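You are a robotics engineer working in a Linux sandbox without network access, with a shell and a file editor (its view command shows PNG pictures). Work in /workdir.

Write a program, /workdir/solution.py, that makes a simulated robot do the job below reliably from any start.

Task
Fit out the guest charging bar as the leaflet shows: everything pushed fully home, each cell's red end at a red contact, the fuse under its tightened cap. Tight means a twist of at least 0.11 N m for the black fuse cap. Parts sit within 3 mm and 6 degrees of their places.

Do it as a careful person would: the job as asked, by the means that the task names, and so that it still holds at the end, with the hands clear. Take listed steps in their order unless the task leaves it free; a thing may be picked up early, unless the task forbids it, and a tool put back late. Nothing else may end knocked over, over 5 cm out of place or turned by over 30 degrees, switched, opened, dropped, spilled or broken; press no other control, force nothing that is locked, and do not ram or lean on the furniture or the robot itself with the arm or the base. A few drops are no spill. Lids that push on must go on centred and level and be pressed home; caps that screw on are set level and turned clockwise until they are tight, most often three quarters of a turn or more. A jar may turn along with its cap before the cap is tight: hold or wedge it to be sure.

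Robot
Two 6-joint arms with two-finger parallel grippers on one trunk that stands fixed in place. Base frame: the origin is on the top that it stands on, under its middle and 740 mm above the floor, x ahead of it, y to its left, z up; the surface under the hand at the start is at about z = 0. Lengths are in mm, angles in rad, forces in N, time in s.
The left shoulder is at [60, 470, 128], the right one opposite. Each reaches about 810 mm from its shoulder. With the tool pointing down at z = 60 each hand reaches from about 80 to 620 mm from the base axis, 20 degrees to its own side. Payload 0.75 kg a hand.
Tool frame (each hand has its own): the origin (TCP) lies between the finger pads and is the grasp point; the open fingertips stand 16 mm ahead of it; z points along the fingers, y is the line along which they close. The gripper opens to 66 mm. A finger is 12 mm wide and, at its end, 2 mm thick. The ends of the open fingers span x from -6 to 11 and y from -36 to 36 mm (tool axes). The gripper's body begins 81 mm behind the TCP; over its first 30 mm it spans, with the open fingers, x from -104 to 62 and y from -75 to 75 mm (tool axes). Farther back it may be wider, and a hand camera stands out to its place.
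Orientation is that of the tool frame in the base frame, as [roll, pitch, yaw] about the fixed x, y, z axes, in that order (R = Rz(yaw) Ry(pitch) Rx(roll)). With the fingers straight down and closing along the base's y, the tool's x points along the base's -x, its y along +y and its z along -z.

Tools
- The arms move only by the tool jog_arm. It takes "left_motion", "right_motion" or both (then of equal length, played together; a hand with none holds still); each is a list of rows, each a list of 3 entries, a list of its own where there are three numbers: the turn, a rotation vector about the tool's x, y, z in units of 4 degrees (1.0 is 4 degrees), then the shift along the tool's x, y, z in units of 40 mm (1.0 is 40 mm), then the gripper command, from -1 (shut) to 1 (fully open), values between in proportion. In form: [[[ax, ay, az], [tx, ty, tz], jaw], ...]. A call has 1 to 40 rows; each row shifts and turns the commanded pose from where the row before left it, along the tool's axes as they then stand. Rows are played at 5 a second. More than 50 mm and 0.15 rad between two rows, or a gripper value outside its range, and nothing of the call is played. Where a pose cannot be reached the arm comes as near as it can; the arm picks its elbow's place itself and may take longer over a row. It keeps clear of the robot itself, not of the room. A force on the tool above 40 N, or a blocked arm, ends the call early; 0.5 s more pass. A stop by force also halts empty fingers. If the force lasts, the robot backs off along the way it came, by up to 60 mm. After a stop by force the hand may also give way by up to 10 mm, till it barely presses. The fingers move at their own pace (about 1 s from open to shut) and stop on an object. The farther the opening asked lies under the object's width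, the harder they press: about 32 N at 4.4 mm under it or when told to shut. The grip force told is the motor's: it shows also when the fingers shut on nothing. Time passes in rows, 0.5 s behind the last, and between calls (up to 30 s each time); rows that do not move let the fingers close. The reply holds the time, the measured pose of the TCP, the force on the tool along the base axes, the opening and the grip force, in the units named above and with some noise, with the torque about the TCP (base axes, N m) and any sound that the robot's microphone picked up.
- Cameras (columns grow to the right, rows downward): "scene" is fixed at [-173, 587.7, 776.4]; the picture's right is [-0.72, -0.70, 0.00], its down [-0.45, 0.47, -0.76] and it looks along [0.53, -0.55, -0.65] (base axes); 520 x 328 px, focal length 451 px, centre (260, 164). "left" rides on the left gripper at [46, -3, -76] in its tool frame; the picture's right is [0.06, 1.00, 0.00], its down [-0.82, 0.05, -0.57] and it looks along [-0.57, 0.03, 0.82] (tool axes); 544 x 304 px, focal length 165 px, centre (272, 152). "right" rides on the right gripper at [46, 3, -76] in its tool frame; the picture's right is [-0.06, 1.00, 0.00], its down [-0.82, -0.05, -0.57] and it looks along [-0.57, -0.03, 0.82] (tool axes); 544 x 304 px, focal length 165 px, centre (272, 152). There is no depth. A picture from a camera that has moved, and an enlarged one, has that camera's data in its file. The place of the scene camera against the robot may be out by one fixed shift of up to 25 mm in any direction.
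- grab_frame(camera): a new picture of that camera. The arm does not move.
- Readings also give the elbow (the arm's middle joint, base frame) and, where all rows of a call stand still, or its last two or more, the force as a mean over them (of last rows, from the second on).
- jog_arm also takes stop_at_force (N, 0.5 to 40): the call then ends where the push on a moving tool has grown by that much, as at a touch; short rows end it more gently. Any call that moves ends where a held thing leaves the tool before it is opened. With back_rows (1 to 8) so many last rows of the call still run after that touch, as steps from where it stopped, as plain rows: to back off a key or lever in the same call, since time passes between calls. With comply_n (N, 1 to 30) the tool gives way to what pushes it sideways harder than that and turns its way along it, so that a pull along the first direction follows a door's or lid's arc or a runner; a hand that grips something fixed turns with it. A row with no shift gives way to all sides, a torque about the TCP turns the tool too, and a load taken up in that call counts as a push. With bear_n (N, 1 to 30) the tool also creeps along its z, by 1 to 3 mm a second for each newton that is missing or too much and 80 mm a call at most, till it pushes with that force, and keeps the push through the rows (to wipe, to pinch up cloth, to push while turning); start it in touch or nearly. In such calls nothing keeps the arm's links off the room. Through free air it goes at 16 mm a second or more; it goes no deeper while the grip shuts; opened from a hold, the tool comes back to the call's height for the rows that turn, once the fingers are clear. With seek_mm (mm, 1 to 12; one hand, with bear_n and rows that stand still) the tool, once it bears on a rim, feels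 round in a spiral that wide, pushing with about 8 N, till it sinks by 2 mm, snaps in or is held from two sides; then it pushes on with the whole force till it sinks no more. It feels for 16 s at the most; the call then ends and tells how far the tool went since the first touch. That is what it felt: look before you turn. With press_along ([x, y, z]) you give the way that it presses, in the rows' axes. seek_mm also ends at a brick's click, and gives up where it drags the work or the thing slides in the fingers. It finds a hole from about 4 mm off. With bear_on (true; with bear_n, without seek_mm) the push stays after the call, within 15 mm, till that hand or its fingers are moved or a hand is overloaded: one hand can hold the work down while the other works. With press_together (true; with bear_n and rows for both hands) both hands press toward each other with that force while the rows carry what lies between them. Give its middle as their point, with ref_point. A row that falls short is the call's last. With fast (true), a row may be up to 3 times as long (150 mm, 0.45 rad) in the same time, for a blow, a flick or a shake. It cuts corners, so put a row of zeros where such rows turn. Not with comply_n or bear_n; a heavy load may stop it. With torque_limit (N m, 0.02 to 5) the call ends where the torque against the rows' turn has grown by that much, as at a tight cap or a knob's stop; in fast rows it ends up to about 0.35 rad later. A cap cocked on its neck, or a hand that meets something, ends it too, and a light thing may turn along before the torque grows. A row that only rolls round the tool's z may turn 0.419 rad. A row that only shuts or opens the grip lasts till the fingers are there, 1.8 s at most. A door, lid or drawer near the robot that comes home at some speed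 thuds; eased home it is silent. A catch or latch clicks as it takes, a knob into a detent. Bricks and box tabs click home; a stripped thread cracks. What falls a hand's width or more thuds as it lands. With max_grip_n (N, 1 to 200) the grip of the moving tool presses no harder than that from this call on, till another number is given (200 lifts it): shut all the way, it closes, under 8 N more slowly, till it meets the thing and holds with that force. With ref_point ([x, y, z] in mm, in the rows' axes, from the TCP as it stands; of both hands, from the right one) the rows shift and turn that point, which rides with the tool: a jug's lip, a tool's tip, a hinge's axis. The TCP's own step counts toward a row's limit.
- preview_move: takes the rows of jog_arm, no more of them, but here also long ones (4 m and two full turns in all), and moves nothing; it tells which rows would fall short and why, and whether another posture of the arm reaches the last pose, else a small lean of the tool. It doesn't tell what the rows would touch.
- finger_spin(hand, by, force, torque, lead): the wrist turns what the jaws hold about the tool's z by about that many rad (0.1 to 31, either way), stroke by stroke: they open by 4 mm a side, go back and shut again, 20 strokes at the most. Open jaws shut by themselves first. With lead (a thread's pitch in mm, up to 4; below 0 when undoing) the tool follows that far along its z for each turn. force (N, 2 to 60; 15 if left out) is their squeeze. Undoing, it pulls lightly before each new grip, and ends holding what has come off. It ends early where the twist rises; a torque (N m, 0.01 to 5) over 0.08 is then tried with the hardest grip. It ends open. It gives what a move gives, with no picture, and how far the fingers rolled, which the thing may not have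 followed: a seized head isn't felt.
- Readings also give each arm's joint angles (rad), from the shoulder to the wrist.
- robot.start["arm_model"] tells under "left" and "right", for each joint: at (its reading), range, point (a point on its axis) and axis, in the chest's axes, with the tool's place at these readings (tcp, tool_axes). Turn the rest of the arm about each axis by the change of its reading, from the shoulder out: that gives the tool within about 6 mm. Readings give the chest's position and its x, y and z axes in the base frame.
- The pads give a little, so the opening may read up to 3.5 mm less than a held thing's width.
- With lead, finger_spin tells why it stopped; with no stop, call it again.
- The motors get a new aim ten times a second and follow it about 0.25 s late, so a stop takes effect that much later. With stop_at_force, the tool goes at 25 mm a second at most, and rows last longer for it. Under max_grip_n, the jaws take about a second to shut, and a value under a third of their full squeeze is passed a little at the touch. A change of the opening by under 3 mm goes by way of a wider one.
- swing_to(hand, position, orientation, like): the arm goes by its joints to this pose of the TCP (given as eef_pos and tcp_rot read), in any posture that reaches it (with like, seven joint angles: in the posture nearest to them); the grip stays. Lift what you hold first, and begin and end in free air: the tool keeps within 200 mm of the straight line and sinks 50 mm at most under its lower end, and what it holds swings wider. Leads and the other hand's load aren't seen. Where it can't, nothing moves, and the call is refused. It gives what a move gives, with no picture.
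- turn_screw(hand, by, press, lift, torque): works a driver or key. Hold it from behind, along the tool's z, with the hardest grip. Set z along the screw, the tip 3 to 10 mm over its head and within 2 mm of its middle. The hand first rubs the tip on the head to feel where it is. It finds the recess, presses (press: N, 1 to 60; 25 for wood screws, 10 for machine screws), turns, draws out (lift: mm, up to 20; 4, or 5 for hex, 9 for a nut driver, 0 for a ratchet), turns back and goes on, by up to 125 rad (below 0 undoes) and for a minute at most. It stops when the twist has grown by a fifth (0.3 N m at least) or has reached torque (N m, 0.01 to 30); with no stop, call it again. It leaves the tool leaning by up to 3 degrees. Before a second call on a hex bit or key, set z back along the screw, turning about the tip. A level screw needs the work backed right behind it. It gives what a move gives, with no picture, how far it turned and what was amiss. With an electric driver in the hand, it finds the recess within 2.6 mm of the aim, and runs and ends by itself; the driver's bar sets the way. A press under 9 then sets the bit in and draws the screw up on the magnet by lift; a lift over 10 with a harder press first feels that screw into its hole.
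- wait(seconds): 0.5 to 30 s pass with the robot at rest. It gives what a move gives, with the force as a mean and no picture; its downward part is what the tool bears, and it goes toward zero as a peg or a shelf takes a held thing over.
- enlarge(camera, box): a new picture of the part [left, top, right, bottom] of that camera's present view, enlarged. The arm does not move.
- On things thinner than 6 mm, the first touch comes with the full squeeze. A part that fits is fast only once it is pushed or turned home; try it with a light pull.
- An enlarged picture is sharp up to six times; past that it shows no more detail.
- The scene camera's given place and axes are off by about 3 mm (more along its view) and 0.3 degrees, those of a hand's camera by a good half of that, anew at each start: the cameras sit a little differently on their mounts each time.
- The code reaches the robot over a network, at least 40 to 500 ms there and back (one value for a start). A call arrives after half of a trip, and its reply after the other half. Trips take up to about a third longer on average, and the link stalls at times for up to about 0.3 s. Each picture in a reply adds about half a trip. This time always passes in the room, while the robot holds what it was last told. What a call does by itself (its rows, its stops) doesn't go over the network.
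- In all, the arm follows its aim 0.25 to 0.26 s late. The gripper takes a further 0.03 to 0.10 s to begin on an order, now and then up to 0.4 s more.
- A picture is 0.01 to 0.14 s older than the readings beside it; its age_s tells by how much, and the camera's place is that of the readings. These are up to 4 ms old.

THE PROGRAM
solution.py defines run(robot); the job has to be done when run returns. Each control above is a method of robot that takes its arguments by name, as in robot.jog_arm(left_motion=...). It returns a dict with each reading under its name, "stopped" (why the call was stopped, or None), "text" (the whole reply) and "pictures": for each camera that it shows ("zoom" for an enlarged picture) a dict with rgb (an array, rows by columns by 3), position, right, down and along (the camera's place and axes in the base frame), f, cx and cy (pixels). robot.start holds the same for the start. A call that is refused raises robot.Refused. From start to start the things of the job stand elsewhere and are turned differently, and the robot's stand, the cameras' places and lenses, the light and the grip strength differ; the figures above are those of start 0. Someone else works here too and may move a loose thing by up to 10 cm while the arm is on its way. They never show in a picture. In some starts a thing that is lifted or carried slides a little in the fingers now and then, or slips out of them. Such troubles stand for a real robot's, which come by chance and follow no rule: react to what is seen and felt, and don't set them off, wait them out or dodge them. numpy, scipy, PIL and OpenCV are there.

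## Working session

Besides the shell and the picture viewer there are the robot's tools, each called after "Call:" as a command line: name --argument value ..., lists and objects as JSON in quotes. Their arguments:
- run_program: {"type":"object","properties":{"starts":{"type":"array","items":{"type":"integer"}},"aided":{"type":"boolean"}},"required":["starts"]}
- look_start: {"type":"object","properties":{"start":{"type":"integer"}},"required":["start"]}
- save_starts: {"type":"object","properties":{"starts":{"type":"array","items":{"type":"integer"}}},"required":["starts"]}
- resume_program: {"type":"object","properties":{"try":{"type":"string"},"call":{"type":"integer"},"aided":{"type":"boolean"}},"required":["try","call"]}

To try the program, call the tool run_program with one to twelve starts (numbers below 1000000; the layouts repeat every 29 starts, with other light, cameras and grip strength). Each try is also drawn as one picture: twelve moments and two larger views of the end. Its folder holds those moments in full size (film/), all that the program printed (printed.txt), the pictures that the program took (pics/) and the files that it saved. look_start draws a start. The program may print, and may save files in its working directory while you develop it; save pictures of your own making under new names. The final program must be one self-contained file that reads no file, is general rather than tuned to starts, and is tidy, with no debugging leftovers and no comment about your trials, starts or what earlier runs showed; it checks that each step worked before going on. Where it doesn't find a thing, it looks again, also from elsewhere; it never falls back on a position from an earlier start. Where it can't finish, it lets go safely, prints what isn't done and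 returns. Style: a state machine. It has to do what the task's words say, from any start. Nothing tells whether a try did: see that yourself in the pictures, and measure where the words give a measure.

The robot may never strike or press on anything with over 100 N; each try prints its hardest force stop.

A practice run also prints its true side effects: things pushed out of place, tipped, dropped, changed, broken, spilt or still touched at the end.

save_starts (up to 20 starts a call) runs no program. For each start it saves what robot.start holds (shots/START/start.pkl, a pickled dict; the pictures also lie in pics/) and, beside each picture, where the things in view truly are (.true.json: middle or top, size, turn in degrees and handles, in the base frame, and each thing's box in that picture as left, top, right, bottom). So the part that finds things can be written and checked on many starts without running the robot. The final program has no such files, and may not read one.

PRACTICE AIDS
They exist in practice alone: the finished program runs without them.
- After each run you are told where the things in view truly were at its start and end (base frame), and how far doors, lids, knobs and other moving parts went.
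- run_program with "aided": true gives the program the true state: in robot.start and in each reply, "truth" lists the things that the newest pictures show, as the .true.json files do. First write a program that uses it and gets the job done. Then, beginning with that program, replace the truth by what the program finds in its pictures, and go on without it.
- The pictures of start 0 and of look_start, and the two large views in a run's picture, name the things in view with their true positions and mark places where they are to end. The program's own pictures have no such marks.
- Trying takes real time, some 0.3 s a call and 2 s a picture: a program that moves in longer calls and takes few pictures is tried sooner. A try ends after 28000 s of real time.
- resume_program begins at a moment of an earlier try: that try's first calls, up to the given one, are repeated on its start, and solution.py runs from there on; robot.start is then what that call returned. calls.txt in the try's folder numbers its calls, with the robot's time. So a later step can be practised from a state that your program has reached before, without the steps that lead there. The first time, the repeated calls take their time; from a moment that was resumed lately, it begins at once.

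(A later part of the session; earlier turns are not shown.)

View /workdir/runs/032_start317/film.png

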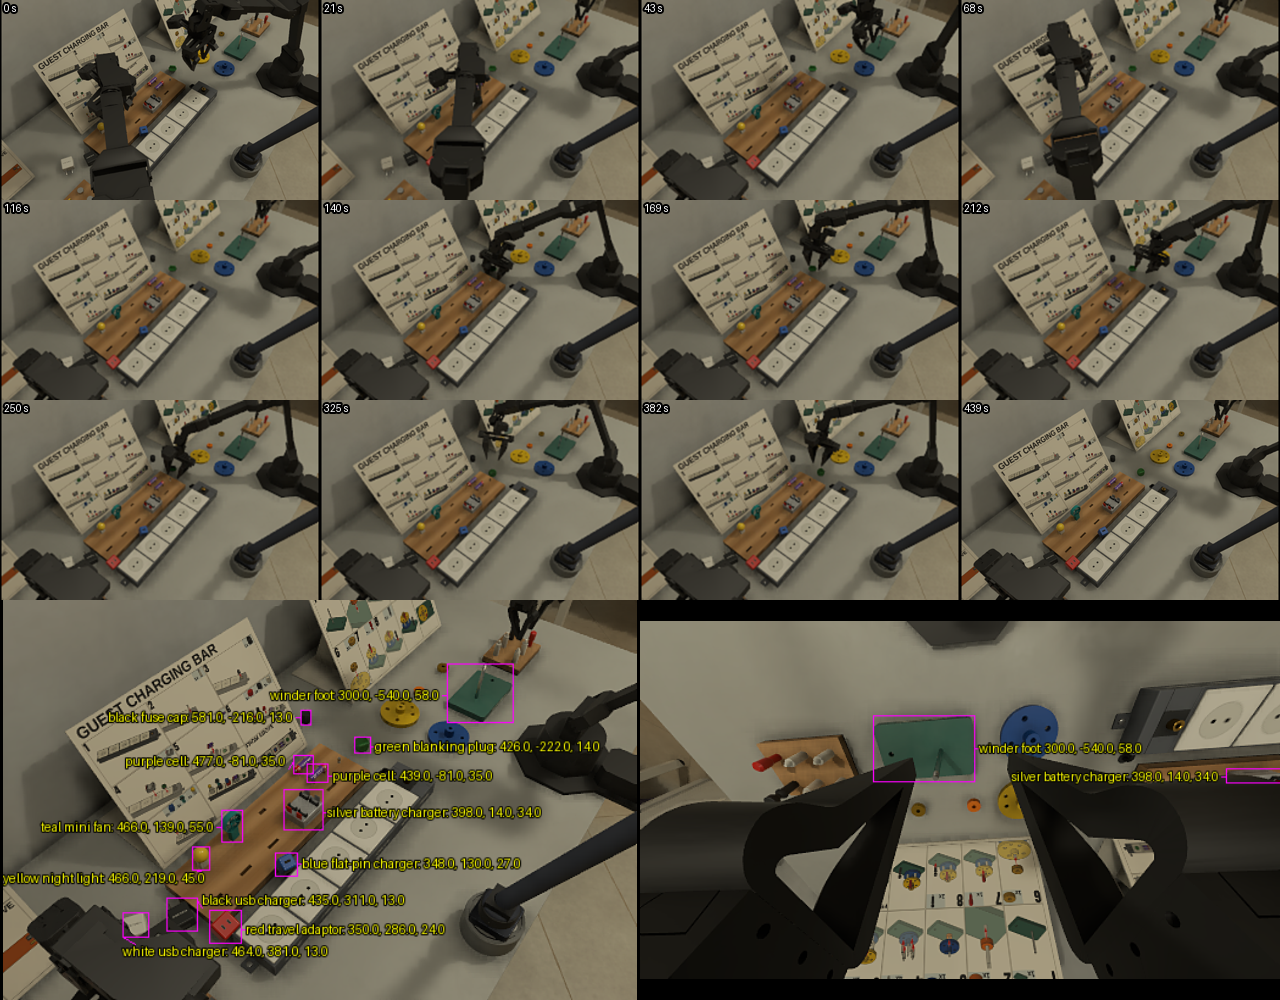

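```bash
cd /workdir/dev; wc -l src/*; cat src/65_find*
```

```text
   106 src/10_geom.py
    55 src/12_dev.py
   138 src/20_shape.py
   121 src/25_things.py
   236 src/30_vision.py
    81 src/32_search.py
   214 src/40_arm.py
    77 src/50_calib.py
   269 src/60_scene.py
   199 src/65_find.py
   237 src/70_plan.py
   202 src/75_rig.py
   474 src/80_job.py
  2409 total
# ---------------------------------------------------------------- finding things

def on_table(frame, shift, angle):
    """The prior of a thing that stands flat."""
    return frame, stiffness((shift, shift, 0.3), (0.001, 0.001, angle))


def find_block(views, scene):
    guesses = [scene.bar @ pose((x, y, 0)) for x in (148, 175) for y in range(-100, 101, 33)]
    fits = [fit_shape(views, BLOCK, guess, (22, 14, 8, 4, 2), on_table(guess, 50, 0.1), [(BAR, scene.bar)]) for guess in guesses]
    best = max(fits, key=lambda fit: fit.support)
    return best.frame if best.support > 0.4 else None


def find_leaflets(views, scene):
    """The leaflets that stand in a row behind the block."""
    guesses = [scene.bar @ pose((342, y, 0)) for y in range(-760, 761, 40)]
    fits = [fit_shape(views, LEAFLET, guess, (24, 14, 8), on_table(guess, 30, 0.04)) for guess in guesses]
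    fits = [fit_shape(views, LEAFLET, fit.frame, (4, 2), on_table(fit.frame, 30, 0.04)) for fit in fits if fit.support > 0.3]
    found = []
    for fit in sorted(fits, key=lambda fit: (0.45 - fit.support) * fit.length):
        if fit.support > 0.45 and fit.length > 100 and all(norm(fit.frame[:3, 3] - other[:3, 3]) > 420 for other in found):
            found.append(fit.frame)
    return found


def find_clutter(views, scene):
    """Large coloured things that belong to other jobs, each as a low prism."""
    clutter = []
    for view in views:
        image = view.image(1)
        coloured = (image.min(-1) < 0.62 * image.max(-1)) & (image.max(-1) > 0.3)
        strange = np.uint8(coloured & (cv2.dilate(view.mask(scene.things(TRUNK)), np.ones((13, 13))) == 0))
        strange = cv2.morphologyEx(strange, cv2.MORPH_OPEN, np.ones((5, 5)))
        for contour in cv2.findContours(strange, cv2.RETR_EXTERNAL, cv2.CHAIN_APPROX_SIMPLE)[0]:
            outline = np.float32(view.on_level(cv2.convexHull(contour)[:, 0], 14)[:, :2])
            if cv2.contourArea(outline) > 4500:
                corners = cv2.approxPolyDP(outline, 3, True)[:, 0]
                clutter.append(Shape([Solid(np.array([(x, y, z) for x, y in corners for z in (0, 34)], float))]))
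    return clutter


def standing_out(view, colour, scene, without):
    """How much each pixel that no known thing explains has this colour."""
    image = view.image()
    known = [(shape, view.camera @ frame) for shape, frame in view.covers] + scene.things(BLOCK, TRUNK, LEAFLET, BAR, without)
    free = cv2.dilate(view.mask(known), np.ones((5, 5))) == 0
    bar, block, leaflets = (view.mask([thing for thing in scene.things() if thing[0] is kind]) for kind in (BAR, BLOCK, LEAFLET))
    like = likeness(colour, image) * free
    if colour == "black":
        return like * np.where(bar, 0.5, 1)
    if colour != "white":
        return like * np.where(leaflets, 0.6, 1)
    free &= cv2.dilate(bar | leaflets, np.ones((5, 5))) == 0
    table = np.float32(free & (block == 0) & (like > 0.5))
    usual = cv2.blur(image[..., 2] * table, (91, 91)) / (cv2.blur(table, (91, 91)) + 1e-3)
    brighter = image[..., 2] / (usual + 1e-3)
    return like * free * np.where(cv2.erode(block, np.ones((5, 5))), ramp(image[..., 2], 0.3, 0.6), ramp(brighter, 1.05, 1.25))


def blobs(image, size):
    """The round bright patches of about this size in pixels, as (strength, pixel)."""
    smooth = cv2.GaussianBlur(np.float32(image), (0, 0), 0.38 * size) * (0.38 * size) ** 2 / 2
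    xx, xy, yy = (cv2.Sobel(smooth, -1, order, 2 - order) for order in (2, 1, 0))
    heat = -(xx + yy) / 2 - np.hypot((xx - yy) / 2, xy)
    peaks = (heat == cv2.dilate(heat, np.ones((2 * int(size / 2) + 5,) * 2, np.uint8))) & (heat > 0.06)
    return [(heat[row, column], (column, row)) for row, column in np.argwhere(peaks)]


def likelihood(part, place, scene):
    """How much a place counts for a part: less far from the block, and where it has been looked for in vain."""
    in_vain = sum(norm((place - other)[:2]) < 25 for other in part.ruled_out)
    return (0.7 + 0.3 * ramp(norm(place - scene.block[:3, 3]), 520, 380)) * 0.7 ** in_vain


def seeds_of(part, views, scene):
    """Places, with the view that shows them, that have a patch like the part's; the likeliest first."""
    colour, size = part.patch
    seeds = []
    for view in views:
        for strength, pixel in blobs(standing_out(view, colour, scene, part), size * view.f / (view.camera[2, 3] - 28)):
            place = view.on_level(pixel, 28)
            if norm((place[0] - 60, abs(place[1]) - 470)) > 130:
                whole = view.shows(place + circle(part.shape.radius, 0, count=12)).mean()
                free = ramp(clearance(place[None], scene.things(part, BLOCK)), -7, 0)
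                seeds.append((strength * (0.3 + 0.7 * whole) * (0.3 + 0.7 * free) * likelihood(part, place, scene) ** 3, view, place))
    return [seed[1:] for seed in sorted(seeds, key=lambda seed: -seed[0])]


def colour_share(part, frame, view, others):
    """How much of what a view shows of the part's coloured solids has their colours."""
    eye, likes = apply(inv(frame), view.camera[:3, 3]), []
    for k, solid in enumerate(part.shape.solids):
        if solid.colour != "any":
            low, high = solid.points.min(0), solid.points.max(0)
            points = (low + high) / 2 + 0.42 * (high - low) * sphere_points(int(norm(high - low) ** 2 / 60))
            points = apply(frame, points[~part.shape.hides(eye, points, np.full(len(points), k))])
            pixels = view.project(points[view.shows(points, others)])[0]
            if len(pixels):
                likes += list(likeness(solid.colour, view.sample(pixels[None]))[0])
    return np.mean(likes) if likes else 1.0


def judged(part, fit, views, scene):
    """The fit, raised out of the table, and believed the less the more it is wrongly coloured, upended, sunk or floating."""
    colour = np.mean([colour_share(part, fit.frame, view, scene.things(part, TRUNK)) for view in views])
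    sunk = max(-apply(fit.frame, part.shape.points)[:, 2].min(), 0)
    toward = np.mean([unit(view.camera[:3, 3] - fit.frame[:3, 3]) for view in views], axis=0)
    fit.frame = shifted(fit.frame, sunk * toward / max(toward[2], 0.5))
    middle = apply(fit.frame, [part.shape.centre])
    body = apply(fit.frame, part.shape.hull[part.shape.hull[:, 2] >= 0])
    everything = apply(fit.frame, part.shape.hull)
    things = scene.things(part)
    outside = min(clearance(middle, things) - 8, clearance(everything, things))
    for place in scene.places_of(part):
        if norm((fit.frame - place)[:2, 3]) < 10:
            outside = clearance(body, things) if part.fitting in (PLUG, USB) else 0
    fit.belief = ramp(colour, 0.1, 0.55) * (1 - 0.35 * ramp(lean_of(fit.frame), 105 * DEG, 140 * DEG)) * ramp(outside, -20, -7) \
        * ramp(sunk * min(len(views), 2), 30, 10) * ramp(clearance(apply(fit.frame, part.shape.points), things), 20, 4)
    return fit


def fit_part(part, views, guesses, scene, spread):
    """The part's best pose near any of the guesses, in the sharpest views that show it."""
    others = scene.things(part, TRUNK)
    middle = apply(guesses[0], part.shape.centre)
    around = apply(guesses[0], part.shape.solids[0].points)
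    shown = [view.shows(around, others).mean() for view in views]
    views = [view for view, share in zip(views, shown) if share > max(0.6 * max(shown), 0.2)]
    views = sorted(views, key=lambda view: view.f / norm(view.camera[:3, 3] - middle))[-3:]
    if not views:
        return Fit(guesses[0])

    def best_of(starts, reach, lean, fits=()):
        fits = [*fits, *(judged(part, fit_shape(views, part.shape, start, narrowing(reach, views, start),
                                                (start, stiffness(20, (lean, lean, 0.5))), others, 1.0), views, scene)
                         for start in starts)]
        return max(fits, key=lambda fit: fit.evidence)

    best = best_of(guesses, spread, 0.5)
    best = best_of([part.squared(guess) for guess in guesses], spread, 0.003, [best])
    best = best_of(part.mistakable(best.frame), 6, 0.3, [best])
    better = judged(part, best_fit(views, part.shape, [best.frame], 6, None, others, 1.0), views, scene)
    best = max(best, better, key=lambda fit: fit.evidence)
    square = best_of([part.squared(best.frame)], 6, 0.002)
    return square if square.evidence > 0.9 * best.evidence else best


def search_near(part, view, place, radius, views, scene):
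    """The part's best pose in any attitude about a place."""
    others = scene.things(part, TRUNK, BLOCK, BAR, LEAFLET)
    fits = [fit_shape([view], part.shape, guess, narrowing(5, [view], guess), (guess, stiffness(12, 1.0)), others)
            for guess in part.templates.search(view, place, radius, 10, lambda attitudes: attitudes[:, 2, 2] > -0.6)]
    fits = sorted(fits, key=lambda fit: -fit.evidence * colour_share(part, fit.frame, view, others))[:4]
    if fits[0].support < 0.3:
        return Fit(fits[0].frame)
    return fit_part(part, views, [fit.frame for fit in fits], scene, 7)


def see_base(part, view, guess, frame, scene, spread):
    """The pose in a view of what the part goes into, with the part at this pose before it."""
    shape, known = scene.base_of(part)
    others = scene.things(part, part.host, BAR, TRUNK) + [(part.shape, frame)]
    seat = apply(guess, part.seat[:3, 3])
    anchor = shifted(known, seat - apply(known, part.seat[:3, 3]))
    doubt = stiffness(0.6 * spread, (0.008, 0.008, 0.02 if part.host else 0.008), lever=seat - anchor[:3, 3])
    fit = best_fit([view], shape, [guess], spread, (anchor, doubt), others, tries=3 if spread > 3 else 0)
    D.log("  base", apply(fit.frame, part.seat[:3, 3]) - seat, "total", dg(gap(fit.frame @ part.seat, known @ part.seat)), fit.support, fit.length)  #D
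    return fit.frame if fit.support > 0.25 else guess


def plainness(part):
    """Parts that are easily mistaken for others are looked for last."""
    colour, size = part.patch
    return colour in ("black", "white"), colour == "white", -size


def find_part(part, views, scene):
    """The part's best fit anywhere in the views."""
    best, tried = Fit(pose()), []
    if part.slot is not None:
        stored = scene.block @ part.slot
        best = fit_shape(views, part.shape, stored, (4, 2, 1.5), on_table(stored, 2, 0.05), scene.things(part), 1.0)
        best = judged(part, best, views, scene)
        best.belief *= likelihood(part, stored[:3, 3], scene)
        if best.support * best.belief > 0.75 * part.least_support:
            return best
    for view, place in seeds_of(part, views, scene):
        if sum(norm(place - other) < 22 for other in tried) < (3 if norm(place - best.frame[:3, 3]) < 45 else 2):
            tried.append(place)
            fit = search_near(part, view, place, max(part.shape.radius - 0.6 * part.patch[1], 10), views, scene)
            fit.belief *= likelihood(part, apply(fit.frame, part.shape.centre), scene)
            best = max(best, fit, key=lambda fit: fit.evidence)
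        sure = best.support * best.belief * min(best.length / (8 * part.shape.radius), 1) ** 0.5
        if len(tried) > 1 + 40 * ramp(sure - part.least_support, 0.2, -0.05) ** 2:
            break
    return best
```

```bash
cd /workdir/dev; cat src/80_job*
```

```text
# ---------------------------------------------------------------- the job

MOST_STEPS, MOST_SETBACKS, MOST_STOPOVERS = 700, 12, 8
TIGHT = 0.22    # N m at the wrist: the 0.11 asked for, the joint's friction, and a margin
SURVEY_SHIFTS = ((0, 0, 0), (45, 70, 0), (-45, -70, 0), (0, 100, -50), (0, -100, -50))


class State(enum.Enum):
    CALIBRATE = enum.auto()
    SURVEY = enum.auto()
    CHOOSE = enum.auto()
    LOCATE = enum.auto()
    SEARCH = enum.auto()
    PLAN = enum.auto()
    APPROACH = enum.auto()
    GRIP = enum.auto()
    CARRY = enum.auto()
    SET_DOWN = enum.auto()
    INSERT = enum.auto()
    PRESS = enum.auto()
    TIGHTEN = enum.auto()
    RELEASE = enum.auto()
    CHECK = enum.auto()
    INSPECT = enum.auto()
    RECOVER = enum.auto()
    FINISH = enum.auto()
    DONE = enum.auto()


class Job:
    """The state machine: each state is the method of its name, which returns the next state."""

    def __init__(self, robot):
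        self.robot, self.scene = robot, Scene()
        self.rig = Rig(robot, self.scene)
        self.part = self.scene.parts[0]
        self.arm = self.leg = self.hold = None
        self.base = None        # the pose of what the part goes into, as the working arm sees it
        self.views = []
        self.sureness = 0.0     # how well the last close look showed the part
        self.surveys = 0
        self.low = False        # whether the working hand is down among the things

    def run(self):
        state = State.CALIBRATE
        state = D.resume(self, state)  #D
        for step in itertools.count():
            if state is State.DONE:
                break
            if step > MOST_STEPS and state in (State.CHOOSE, State.LOCATE):
                state = State.FINISH
            D.state(state)  #D
            try:
                state = getattr(self, state.name.lower())()
            except Exception as trouble:
                if not isinstance(trouble, Setback): import traceback; D.log("CRASH", traceback.format_exc())  #D
                print(f"{self.part.name}, {state.name.lower()}: {trouble}"[:110])
                D.log("SETBACK", trouble)  #D
                self.part.setbacks += 1
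                state = State.DONE if state is State.FINISH or self.part.setbacks > MOST_SETBACKS + 3 else State.RECOVER
            if D.clock > 1900 or D.n > 1000: D.log("OVERTIME"); break  #D
        left = [part.name for part in self.scene.loose]
        print("Not done: " + ", ".join(left) if left else "The bar is fitted out.")

    # finding

    def calibrate(self):
        for arm in self.rig.arms:
            self.rig.park(arm)
        for arm in self.rig.arms:
            self.rig.calibrate(arm)
        self.scene.leaflets = [self.scene.bar @ pose((330, y, 0)) for y in range(-800, 801, 400)]
        return State.SURVEY

    def survey(self):
        scene = self.scene
        views = self.rig.survey(SURVEY_SHIFTS[self.surveys % len(SURVEY_SHIFTS)])
        self.surveys += 1
        loose = sorted(scene.loose, key=plainness)
        for part in loose:
            part.frame = None
        block = find_block(views, scene)
        scene.block, scene.clutter = scene.block if block is None else block, []
        scene.leaflets = find_leaflets(views, scene) or scene.leaflets
        if scene.block is None:
            raise Setback("the block is not to be seen")
        scene.clutter = find_clutter(views, scene)
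        for part in loose:
            fit = find_part(part, views, scene)
            part.frame = fit.frame if fit.support * fit.belief > (0.15 if part is self.part and self.surveys > 1 else 0.25) else None
            D.log("  found", part.name, ps(fit.frame), fit.support, fit.belief)  #D
        D.views("survey", views, *[(part, part.frame) for part in scene.parts])  #D
        return State.CHOOSE

    def choose(self):
        if not self.scene.loose:
            return State.INSPECT
        self.part = self.scene.loose[0]
        if self.part.frame is None:
            raise Setback("it is not to be seen")
        return State.LOCATE

    def locate(self):
        part, scene = self.part, self.scene
        core = apply(part.frame, 0.7 * part.shape.hull + 0.3 * part.shape.centre)
        self.views = self.rig.look_twice(part.middle, 170, part.shape.radius + 35, core, part)
        fits = [fit_part(part, self.views, [part.frame], scene, 7)] if self.views else [Fit(part.frame)]
        fits += [search_near(part, view, part.middle, 14, self.views, scene) for view in self.views]
        fit = max(fits, key=lambda fit: fit.evidence)
        D.log("  located", ps(fit.frame), np.array([f.support * f.belief for f in fits]), fit.belief, "moved", dg(gap(part.nearest_alike(fit.frame, part.frame), part.frame)))  #D
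        D.views("locate", self.views, (part, fit.frame))  #D
        self.sureness = fit.support * fit.belief
        if self.sureness < part.least_support - 0.015 * part.setbacks:
            return State.SEARCH
        part.frame = fit.frame
        for other in scene.parts:
            if other is not part and not other.seated and other.frame is not None and norm(other.middle - part.middle) < 70:
                fit = fit_part(other, self.views, [other.frame], scene, 6)
                other.frame = fit.frame if fit.support * fit.belief > 0.4 else other.frame
        return State.PLAN

    def search(self):
        """Look around the place where the part was believed to be."""
        part, place = self.part, self.part.middle * (1, 1, 0) + 25 * EZ
        part.rule_out()
        views = self.rig.look_twice(place, 270, 135, place + circle(70, 0, count=12), part)
        fit = find_part(part, views, self.scene)
        D.log("  searched", ps(fit.frame), fit.support, fit.belief)  #D
        D.views("search", views, (part, fit.frame))  #D
        part.frame = fit.frame if fit.support * fit.belief > 0.25 else None
        raise Setback("it was not where it had been")

    def plan(self):
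        """Plan the next carry. If no grip reaches the part, a neighbour is taken aside, or the fingers may nudge things."""
        part, scene, arms = self.part, self.scene, self.rig.arms
        if part is not scene.loose[0]:
            self.leg = Planner(part, scene, arms).leg_aside() or Planner(part, scene, arms, 2.0).leg_aside()
        else:
            self.leg = Planner(part, scene, arms).first_leg()
            others = [other for other in scene.loose[1:] if other.frame is not None and not other.setbacks and other.stopovers < 2]
            ends = np.array([part.middle, scene.seat_of(part)[:3, 3]])
            for other in sorted(others, key=lambda other: norm(ends - other.middle).min())[:3] if self.leg is None else ():
                if Planner(part, scene, arms, without=other).first_leg():
                    self.part = other
                    return State.LOCATE
            self.leg = self.leg or Planner(part, scene, arms, 2.0 + 0.5 * min(part.setbacks, 4)).first_leg()
        if self.leg is None:
            if part.setbacks % 2 and self.sureness < 0.6:
                part.rule_out()
            raise Setback("no grip reaches it")
        self.arm = self.leg.arm
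        D.log("  leg", self.arm.side, "w", self.leg.grip.width, "tilt", self.leg.grip.tilt / DEG, "tool", ps(self.part.frame @ self.leg.grip.tool), "goal", ps(self.leg.goal), self.leg.seats)  #D
        return State.APPROACH

    # picking up

    def approach(self):
        """Come up to the grip in steps, and see after each that the part is still there."""
        arm, part, grip = self.arm, self.part, self.leg.grip
        others = self.scene.things(part, TRUNK)
        part.failures.append(part.frame @ grip.tool)
        arm.set_jaw(room_cost(part.frame @ grip.tool, grip.width, others, 4.0)[1])
        self.rig.travel(arm, route_to(arm, part.frame @ grip.tool @ pose(-BACK * EZ), self.scene.things()))
        for back, spread in ((BACK, 5.0), (36.0, 2.5)):
            if back < BACK:
                self.low = True
                unless_stopped(arm.glide(part.frame @ grip.tool @ pose(-back * EZ), 12))
            self.views.append(arm.photograph(part.middle + (part.shape.radius + 10) * sphere_points(30)))
            reaches = narrowing(spread, self.views[-1:], part.frame)
            fit = fit_shape(self.views, part.shape, part.frame, reaches, (part.frame, stiffness(spread, 0.05)), others, 1.2)
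            here = fit_shape(self.views[-1:], part.shape, fit.frame, reaches[-1:], (fit.frame, stiffness(0.5, 0.01)), others)
            colour = colour_share(part, fit.frame, self.views[-1], others)
            D.log("  near", dg(gap(fit.frame, part.frame)), fit.support, here.support, here.length, colour)  #D
            D.views("near", self.views[-1:], (part, fit.frame))  #D
            if here.length > 15 and (here.support < 0.2 or colour < 0.25):
                raise Setback("it is no longer there")
            part.frame = fit.frame
        return State.GRIP

    def grip(self):
        arm, part, grip = self.arm, self.part, self.leg.grip
        goal = part.frame @ grip.tool
        for back, tolerance in ((18, 1.5), (0, 0.8)):
            arm.settle(goal @ pose(-back * EZ), apply(goal, (10 - back) * EZ), tolerance)
            miss = arm.miss(goal @ pose(-back * EZ), apply(goal, 10 * EZ))
            D.log("  miss", back, miss, arm.reply[arm.side + "_force"])  #D
            if norm(miss) > 3.5:
                raise Setback("the fingers met something")
        slack = 5 if self.leg.seats else max(5, 0.18 * grip.width)
        for squeeze, margin in ((8, 6), (200, 3)):
            arm.set_jaw(0, max_grip_n=squeeze)
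            D.log("  opening", arm.opening, "of", grip.width, "miss", arm.miss(goal, goal[:3, 3]), arm.reply[arm.side + "_grip_force"])  #D
            if not max(grip.width - slack, 2.0) < arm.opening < grip.width + margin:
                arm.set_jaw(max(arm.opening, grip.width) + 8, max_grip_n=200)
                raise Setback("the fingers did not close on it as planned")
        part.failures.pop()
        self.hold, self.base = Hold(arm, part, grip), self.scene.base_of(part)[1]
        arm.heard = part.sounds if self.entered else ""
        return State.PRESS if self.entered else State.CARRY

    def carry(self):
        arm, part, hold = self.arm, self.part, self.hold
        hold.check(arm.glide(shifted(arm.tool, LIFT * EZ), 7))
        if not self.leg.seats:
            return State.SET_DOWN
        self.bring(shifted(self.leg.goal, (part.entry + HOVER) * EZ))
        self.sight(4.0)
        tool = self.tool_at(0)
        room = clearance(apply(tool, np.vstack([both_fingers(FINGER_POINTS, arm.opening), BODY_POINTS])), self.scene.things(part))
        D.log("  room", room, "leeway", leeway(arm.joints_for(tool)), "support", hold.support)  #D
        if room < -1.0 or leeway(arm.joints_for(tool)) < -0.03 or hold.support < 0.15:
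            raise Setback("it lies askew in the fingers")
        return State.INSERT

    def bring(self, frame):
        self.rig.travel(self.arm, route_to(self.arm, self.hold.tool_for(frame), self.scene.things(self.part), self.hold.load))
        self.hold.check()

    def set_down(self):
        arm, hold, goal = self.arm, self.hold, self.leg.goal
        self.bring(shifted(goal, LIFT * EZ))
        view = arm.photograph(apply(hold.frame, self.part.shape.hull * 1.3))
        hold.sight(view, [])
        D.views("set", [view], (self.part, hold.frame))  #D
        for height, pace in ((8, 10), (-1, 3)):
            hold.check(arm.glide(hold.tool_for(shifted(goal, height * EZ)), pace))
        self.let_go()
        self.part.stopovers += 1
        return State.CHOOSE if self.part.setbacks < MOST_SETBACKS and self.part.stopovers < MOST_STOPOVERS else State.FINISH

    def let_go(self):
        arm, hold = self.arm, self.hold
        self.part.frame, self.hold = hold.frame, None
        arm.set_jaw(room_cost(arm.tool, max(hold.grip.width, arm.opening), self.scene.things(self.part), 4.0, 0)[1])
        self.back_off()

    def back_off(self):
        """Draw the hand back along the fingers, or upward where there is no room for that."""
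        if self.low:
            arm, tool = self.arm, self.arm.tool
            behind = tool @ pose(-BACK * EZ)
            free = leeway(arm.joints_for(behind)) > -0.02 and clearance(apply(behind, BODY_POINTS), self.scene.things()) > 2
            self.low = False
            arm.glide(behind if free else shifted(tool, LIFT * EZ), 11)

    # seating

    @property
    def seat(self):
        return self.part.nearest_alike(self.base @ self.part.seat, self.hold.frame)

    @property
    def offset(self):
        """Where the held part's leading end is against its place in the seat."""
        end = min(self.part.shape.low[2], 0) * EZ * (self.part.fitting is not CLIP)
        return apply(self.hold.frame, end) - apply(self.seat, end)

    @property
    def entered(self):
        return norm(self.offset[:2]) < 5 and -6 < self.offset[2] < self.part.entry - self.part.fitting.depth \
            and angle_between(self.hold.frame, self.seat) < 0.3

    @property
    def snapped(self):
        return self.arm.heard.rfind("snap") > self.arm.heard.rfind("pop")

    def tool_at(self, height, aside=(0, 0)):
        return self.hold.tool_for(shifted(self.seat, np.r_[aside, height]))

    def sight(self, spread):
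        """See the held part and what it goes into in one picture."""
        part, hold, shape = self.part, self.hold, self.scene.base_of(self.part)[0]
        view = self.arm.photograph(np.vstack([apply(hold.frame, part.shape.hull), self.seat[:3, 3] + box(64, 64, 1)]))
        others = self.scene.things(part, part.host, BAR, TRUNK)
        hold.sight(view, others + [(shape, self.base)])
        self.base = see_base(part, view, self.base, hold.frame, self.scene, spread)
        D.log("  offset", self.offset, dg(gap(hold.frame, self.seat))[3:])  #D
        D.views("sight", [view], (part, hold.frame), (part.host or "bar", self.base))  #D

    def insert(self):
        """Lower the part lightly on its opening, and again a little aside, till it sinks in."""
        arm, part, aim = self.arm, self.part, Aim(self.part.play, self.arm.tool[:3, 1])
        for _ in range(14):
            self.hold.check(arm.glide(self.tool_at(part.entry + 7)))
            self.sight(2.0)
            aside = aim.best()
            mouth = self.seat[:3, 3] + np.r_[aside, 2.5]
            arm.settle(self.tool_at(part.entry + 2.5, aside), mouth, 0.3 + 0.35 * part.play)
            before = self.offset
            for depth in (7, 10):
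                self.hold.check(arm.glide(self.tool_at(part.entry - depth, aside), 3, (-2 * EZ, mouth)))
                D.log("  peck", aside, before, self.offset, "IN" if self.entered else "out", arm.reply[arm.side + "_force"])  #D
                if self.entered or self.offset[2] > part.entry - 1.5:
                    break
            if self.entered and self.truly_entered():
                return State.PRESS
            aim.missed(aside, before[:2], self.offset[:2])
        part.failures.append(self.tool_at(0))
        raise Setback("it does not go in")

    def truly_entered(self):
        """A part may have slid in the fingers instead. Unless it sank deep with little force, it is looked at."""
        part, light = self.part, self.arm.bearing < 13.5
        if part.fitting is DROP or light and self.offset[2] < part.entry - 4.5:
            return light
        self.sight(2.0)
        return self.entered

    def press(self):
        """Set the part straight and push it, harder each time, till it snaps; and once more unless it is at its stop."""
        arm, part = self.arm, self.part
        if angle_between(self.hold.frame, self.seat) > 2.5 * DEG:
            arm.glide(self.tool_at(self.offset[2]), 3, (-2 * EZ, self.seat[:3, 3]))
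            D.log("  straightened", self.offset, dg(gap(self.hold.frame, self.seat))[3:], arm.reply[arm.side + "_force"])  #D
        for force in part.fitting.forces[1 if self.snapped and part.doubts else 0:]:
            self.push(force, 0.5)
            if self.snapped or not self.entered:
                break
        if self.snapped and self.entered and (self.offset[2] > -0.4 or arm.bearing < part.fitting.last + 3):
            force = min(force + 5, part.fitting.last)
            self.push(force, 0.5)
        for _ in range(3):
            if part.fitting is DROP and self.offset[2] > 1.5 and arm.bearing < 14:
                self.push(force, 1.0)
        arm.glide(self.centred(), 3, (-np.clip(force - arm.bearing + 5, 1, force) * EZ, self.seat[:3, 3]))
        D.log("  eased", self.offset, arm.reply[arm.side + "_force"])  #D
        if part.fitting.snaps and not self.snapped:
            self.sight(2.0)
            if not self.entered:
                raise Setback("it has slid off its seat")
        return State.TIGHTEN if part.fitting is SCREW else State.RELEASE

    def centred(self):
        """The tool's pose; as a USB plug leans with the hand, for that one it is shifted back over the port."""
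        drift = (self.arm.tool - self.tool_at(0))[:3, 3] * (1, 1, 0) * (self.part.fitting is USB)
        return shifted(self.arm.tool, -np.clip(drift, -3.5, 3.5))

    def push(self, force, share):
        """Bear down on the part while going that share of what is left of its way."""
        self.hold.check()
        self.arm.glide(shifted(self.centred(), -max(share * self.offset[2], 0.5) * EZ), 3, (-force * EZ, self.seat[:3, 3]), rest=2)
        D.log("  press", force, self.offset, dg(gap(self.hold.frame, self.seat))[3:], self.arm.reply[self.arm.side + "_force"])  #D

    def tighten(self):
        """Run the cap down in strokes with a grip light enough to slip, and try it with a firm one where it stops."""
        arm, part, tight = self.arm, self.part, False
        part.frame, self.hold = self.seat, None
        for stroke in range(8):
            arm.set_jaw(35)
            arm.roll(-2.75 - arm.joints[5])
            over = pose(apply(part.frame, (27 - min(stroke, 3)) * EZ), axes_from(-part.frame[:3, 2], arm.tool[:3, 1]))
            arm.settle(over, over[:3, 3], 0.7)
            arm.set_jaw(0, max_grip_n=12)
            arm.glide(shifted(arm.tool, -1.5 * EZ), 3, (-2 * EZ, over[:3, 3]))
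            D.log("  shut", arm.miss(over, over[:3, 3]), arm.opening, arm.twist, arm.reply[arm.side + "_force"])  #D
            stopped = arm.roll(4.9, torque_limit=0.07)
            D.log("  stroke", arm.miss(over, over[:3, 3]), arm.joints[5], arm.twist, arm.opening)  #D
            tight = (stopped or stroke > 3) and self.twist_tight()
            if tight or arm.opening < 15:
                break
        arm.set_jaw(36, max_grip_n=200)
        self.back_off()
        if not tight:
            raise Setback("it does not get tight")
        return State.CHECK

    def twist_tight(self):
        """Twist in small steps with the full grip. Returns whether the cap has borne the torque."""
        arm, twists = self.arm, []
        arm.set_jaw(0, max_grip_n=200)
        while len(twists) < 20 and arm.joints[5] < HIGHEST[5]:
            arm.roll(0.04)
            twists.append(arm.twist)
            D.log("  twist", arm.twist, arm.joints[5], arm.opening)  #D
            if sum(twists[-3:]) / 3 > TIGHT:
                return True
        return False

    def release(self):
        self.let_go()
        return State.CHECK

    def seen_home(self, part, view, rise=2.0):
        """Whether a view shows the part in its seat, no higher than by rise. Its pose is set to what is seen."""
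        scene, (shape, known) = self.scene, self.scene.base_of(part)
        base = see_base(part, view, known, scene.seat_of(part), scene, 5.0)
        seat = part.nearest_alike(base @ part.seat, part.frame)
        others = scene.things(part, part.host, BAR, TRUNK) + [(shape, base)]
        fit = best_fit([view], part.shape, [seat, shifted(seat, 4 * EZ)], 3, (seat, stiffness((0.8, 0.8, 4), 0.06)), others)
        middle = pose(part.shape.centre)
        off = gap(part.nearest_alike(fit.frame, seat) @ middle, seat @ middle) / (1 + min(0.2 * part.doubts, 0.5))
        colour = colour_share(part, fit.frame, view, others)
        D.log("  check", part.name, dg(off), fit.support, fit.length, colour, "of", rise)  #D
        D.views("check", [view], (part, fit.frame), (part.host or "bar", base))  #D
        home = fit.support > 0.3 and colour > 0.3 and norm(off[:2]) < 2.0 and off[2] < rise and norm(off[3:]) < 4 * DEG
        part.frame = scene.seat_of(part) if home else known @ inv(base) @ fit.frame
        return home

    def about_seat(self, part):
        seat = self.scene.seat_of(part)
        return np.vstack([apply(seat, part.shape.hull * 1.2), seat[:3, 3] + box(90, 90, 1)])

    def confirm_home(self, part, rise=2.0):
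        """Measure the part from one side, and if need be from another."""
        seat = self.scene.seat_of(part)[:3, 3]
        dislike = 4 * self.rig.hidden(seat, 170, seat + lathe([(10, 2), (10, 12)], count=6), part) + 6 * VIEW_WAYS[:, 2]
        for _ in range(2):
            view = self.rig.look_at(seat, 170, self.about_seat(part), dislike)[1]
            if view:
                if self.seen_home(part, view, rise):
                    return
                dislike += 4 * ramp(VIEW_WAYS @ unit(view.camera[:3, 3] - seat), 0.3, 0.9)
        self.part, part.seated = part, False
        part.doubts += 1
        raise Setback("it is not home")

    def check(self):
        """A part that has not snapped, or does not look right from where the hand is, is measured from the side."""
        part, snapped = self.part, self.snapped
        part.sounds = self.arm.heard
        if not (snapped and self.seen_home(part, self.arm.photograph(self.about_seat(part)))):
            self.confirm_home(part, 1.3 if part.fitting.snaps and not snapped else 2.0)
        part.seated = True
        return State.CHOOSE

    def inspect(self):
        """See that everything that shows is still in its seat."""
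        targets = apply(self.scene.bar, [(0, y, 60) for y in (130, -40, -205)])
        for k, target in enumerate(targets):
            parts = [part for part in self.scene.parts[1:] if norm(targets - part.middle).argmin() == k]
            points = np.vstack([self.about_seat(part) for part in parts])
            view = self.rig.look_at(target, 220, points, 5 * norm(VIEW_WAYS - unit((-1, 0, 1.5))), 1.0)[1]
            for part in parts:
                if not (view and self.seen_home(part, view)):
                    self.confirm_home(part)
        return State.FINISH

    # when things go wrong

    def recover(self):
        arm, part, hold = self.arm, self.part, self.hold
        if hold and not hold.lost and not self.entered:
            if part.setbacks <= MOST_SETBACKS:
                arm.glide(shifted(arm.tool, 25 * EZ))
                for goal in itertools.islice(places_to_leave(part, self.scene, arm, hold.frame, hold.inside, hold.grip.width), 12):
                    if route_to(arm, hold.tool_for(shifted(goal, LIFT * EZ)), self.scene.things(part), hold.load):
                        self.leg = Leg(arm, hold.grip, goal, False)
                        return State.SET_DOWN
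            self.lower()
        if hold:
            self.let_go()
        self.back_off()
        if part.setbacks >= MOST_SETBACKS:
            return State.FINISH
        if not self.scene.leaflets:
            return State.CALIBRATE
        return State.SURVEY if part.frame is None else State.CHOOSE

    def lower(self):
        """Take the held part straight down as far as there is room."""
        arm, things = self.arm, self.scene.things(self.part)
        points = apply(arm.tool, np.vstack([self.hold.load, both_fingers(FINGER_POINTS, arm.opening), BODY_POINTS]))
        depth = next(depth for depth in itertools.count(0, 2) if clearance(points - depth * EZ, things) < 2)
        arm.glide(shifted(arm.tool, -depth * EZ), 5)

    def finish(self):
        for arm in self.rig.arms:
            self.rig.park(arm)
        return State.DONE


def run(robot):
    robot = D.begin(robot); D.job = Job(robot); D.job.run(); return  #D
    Job(robot).run()
```

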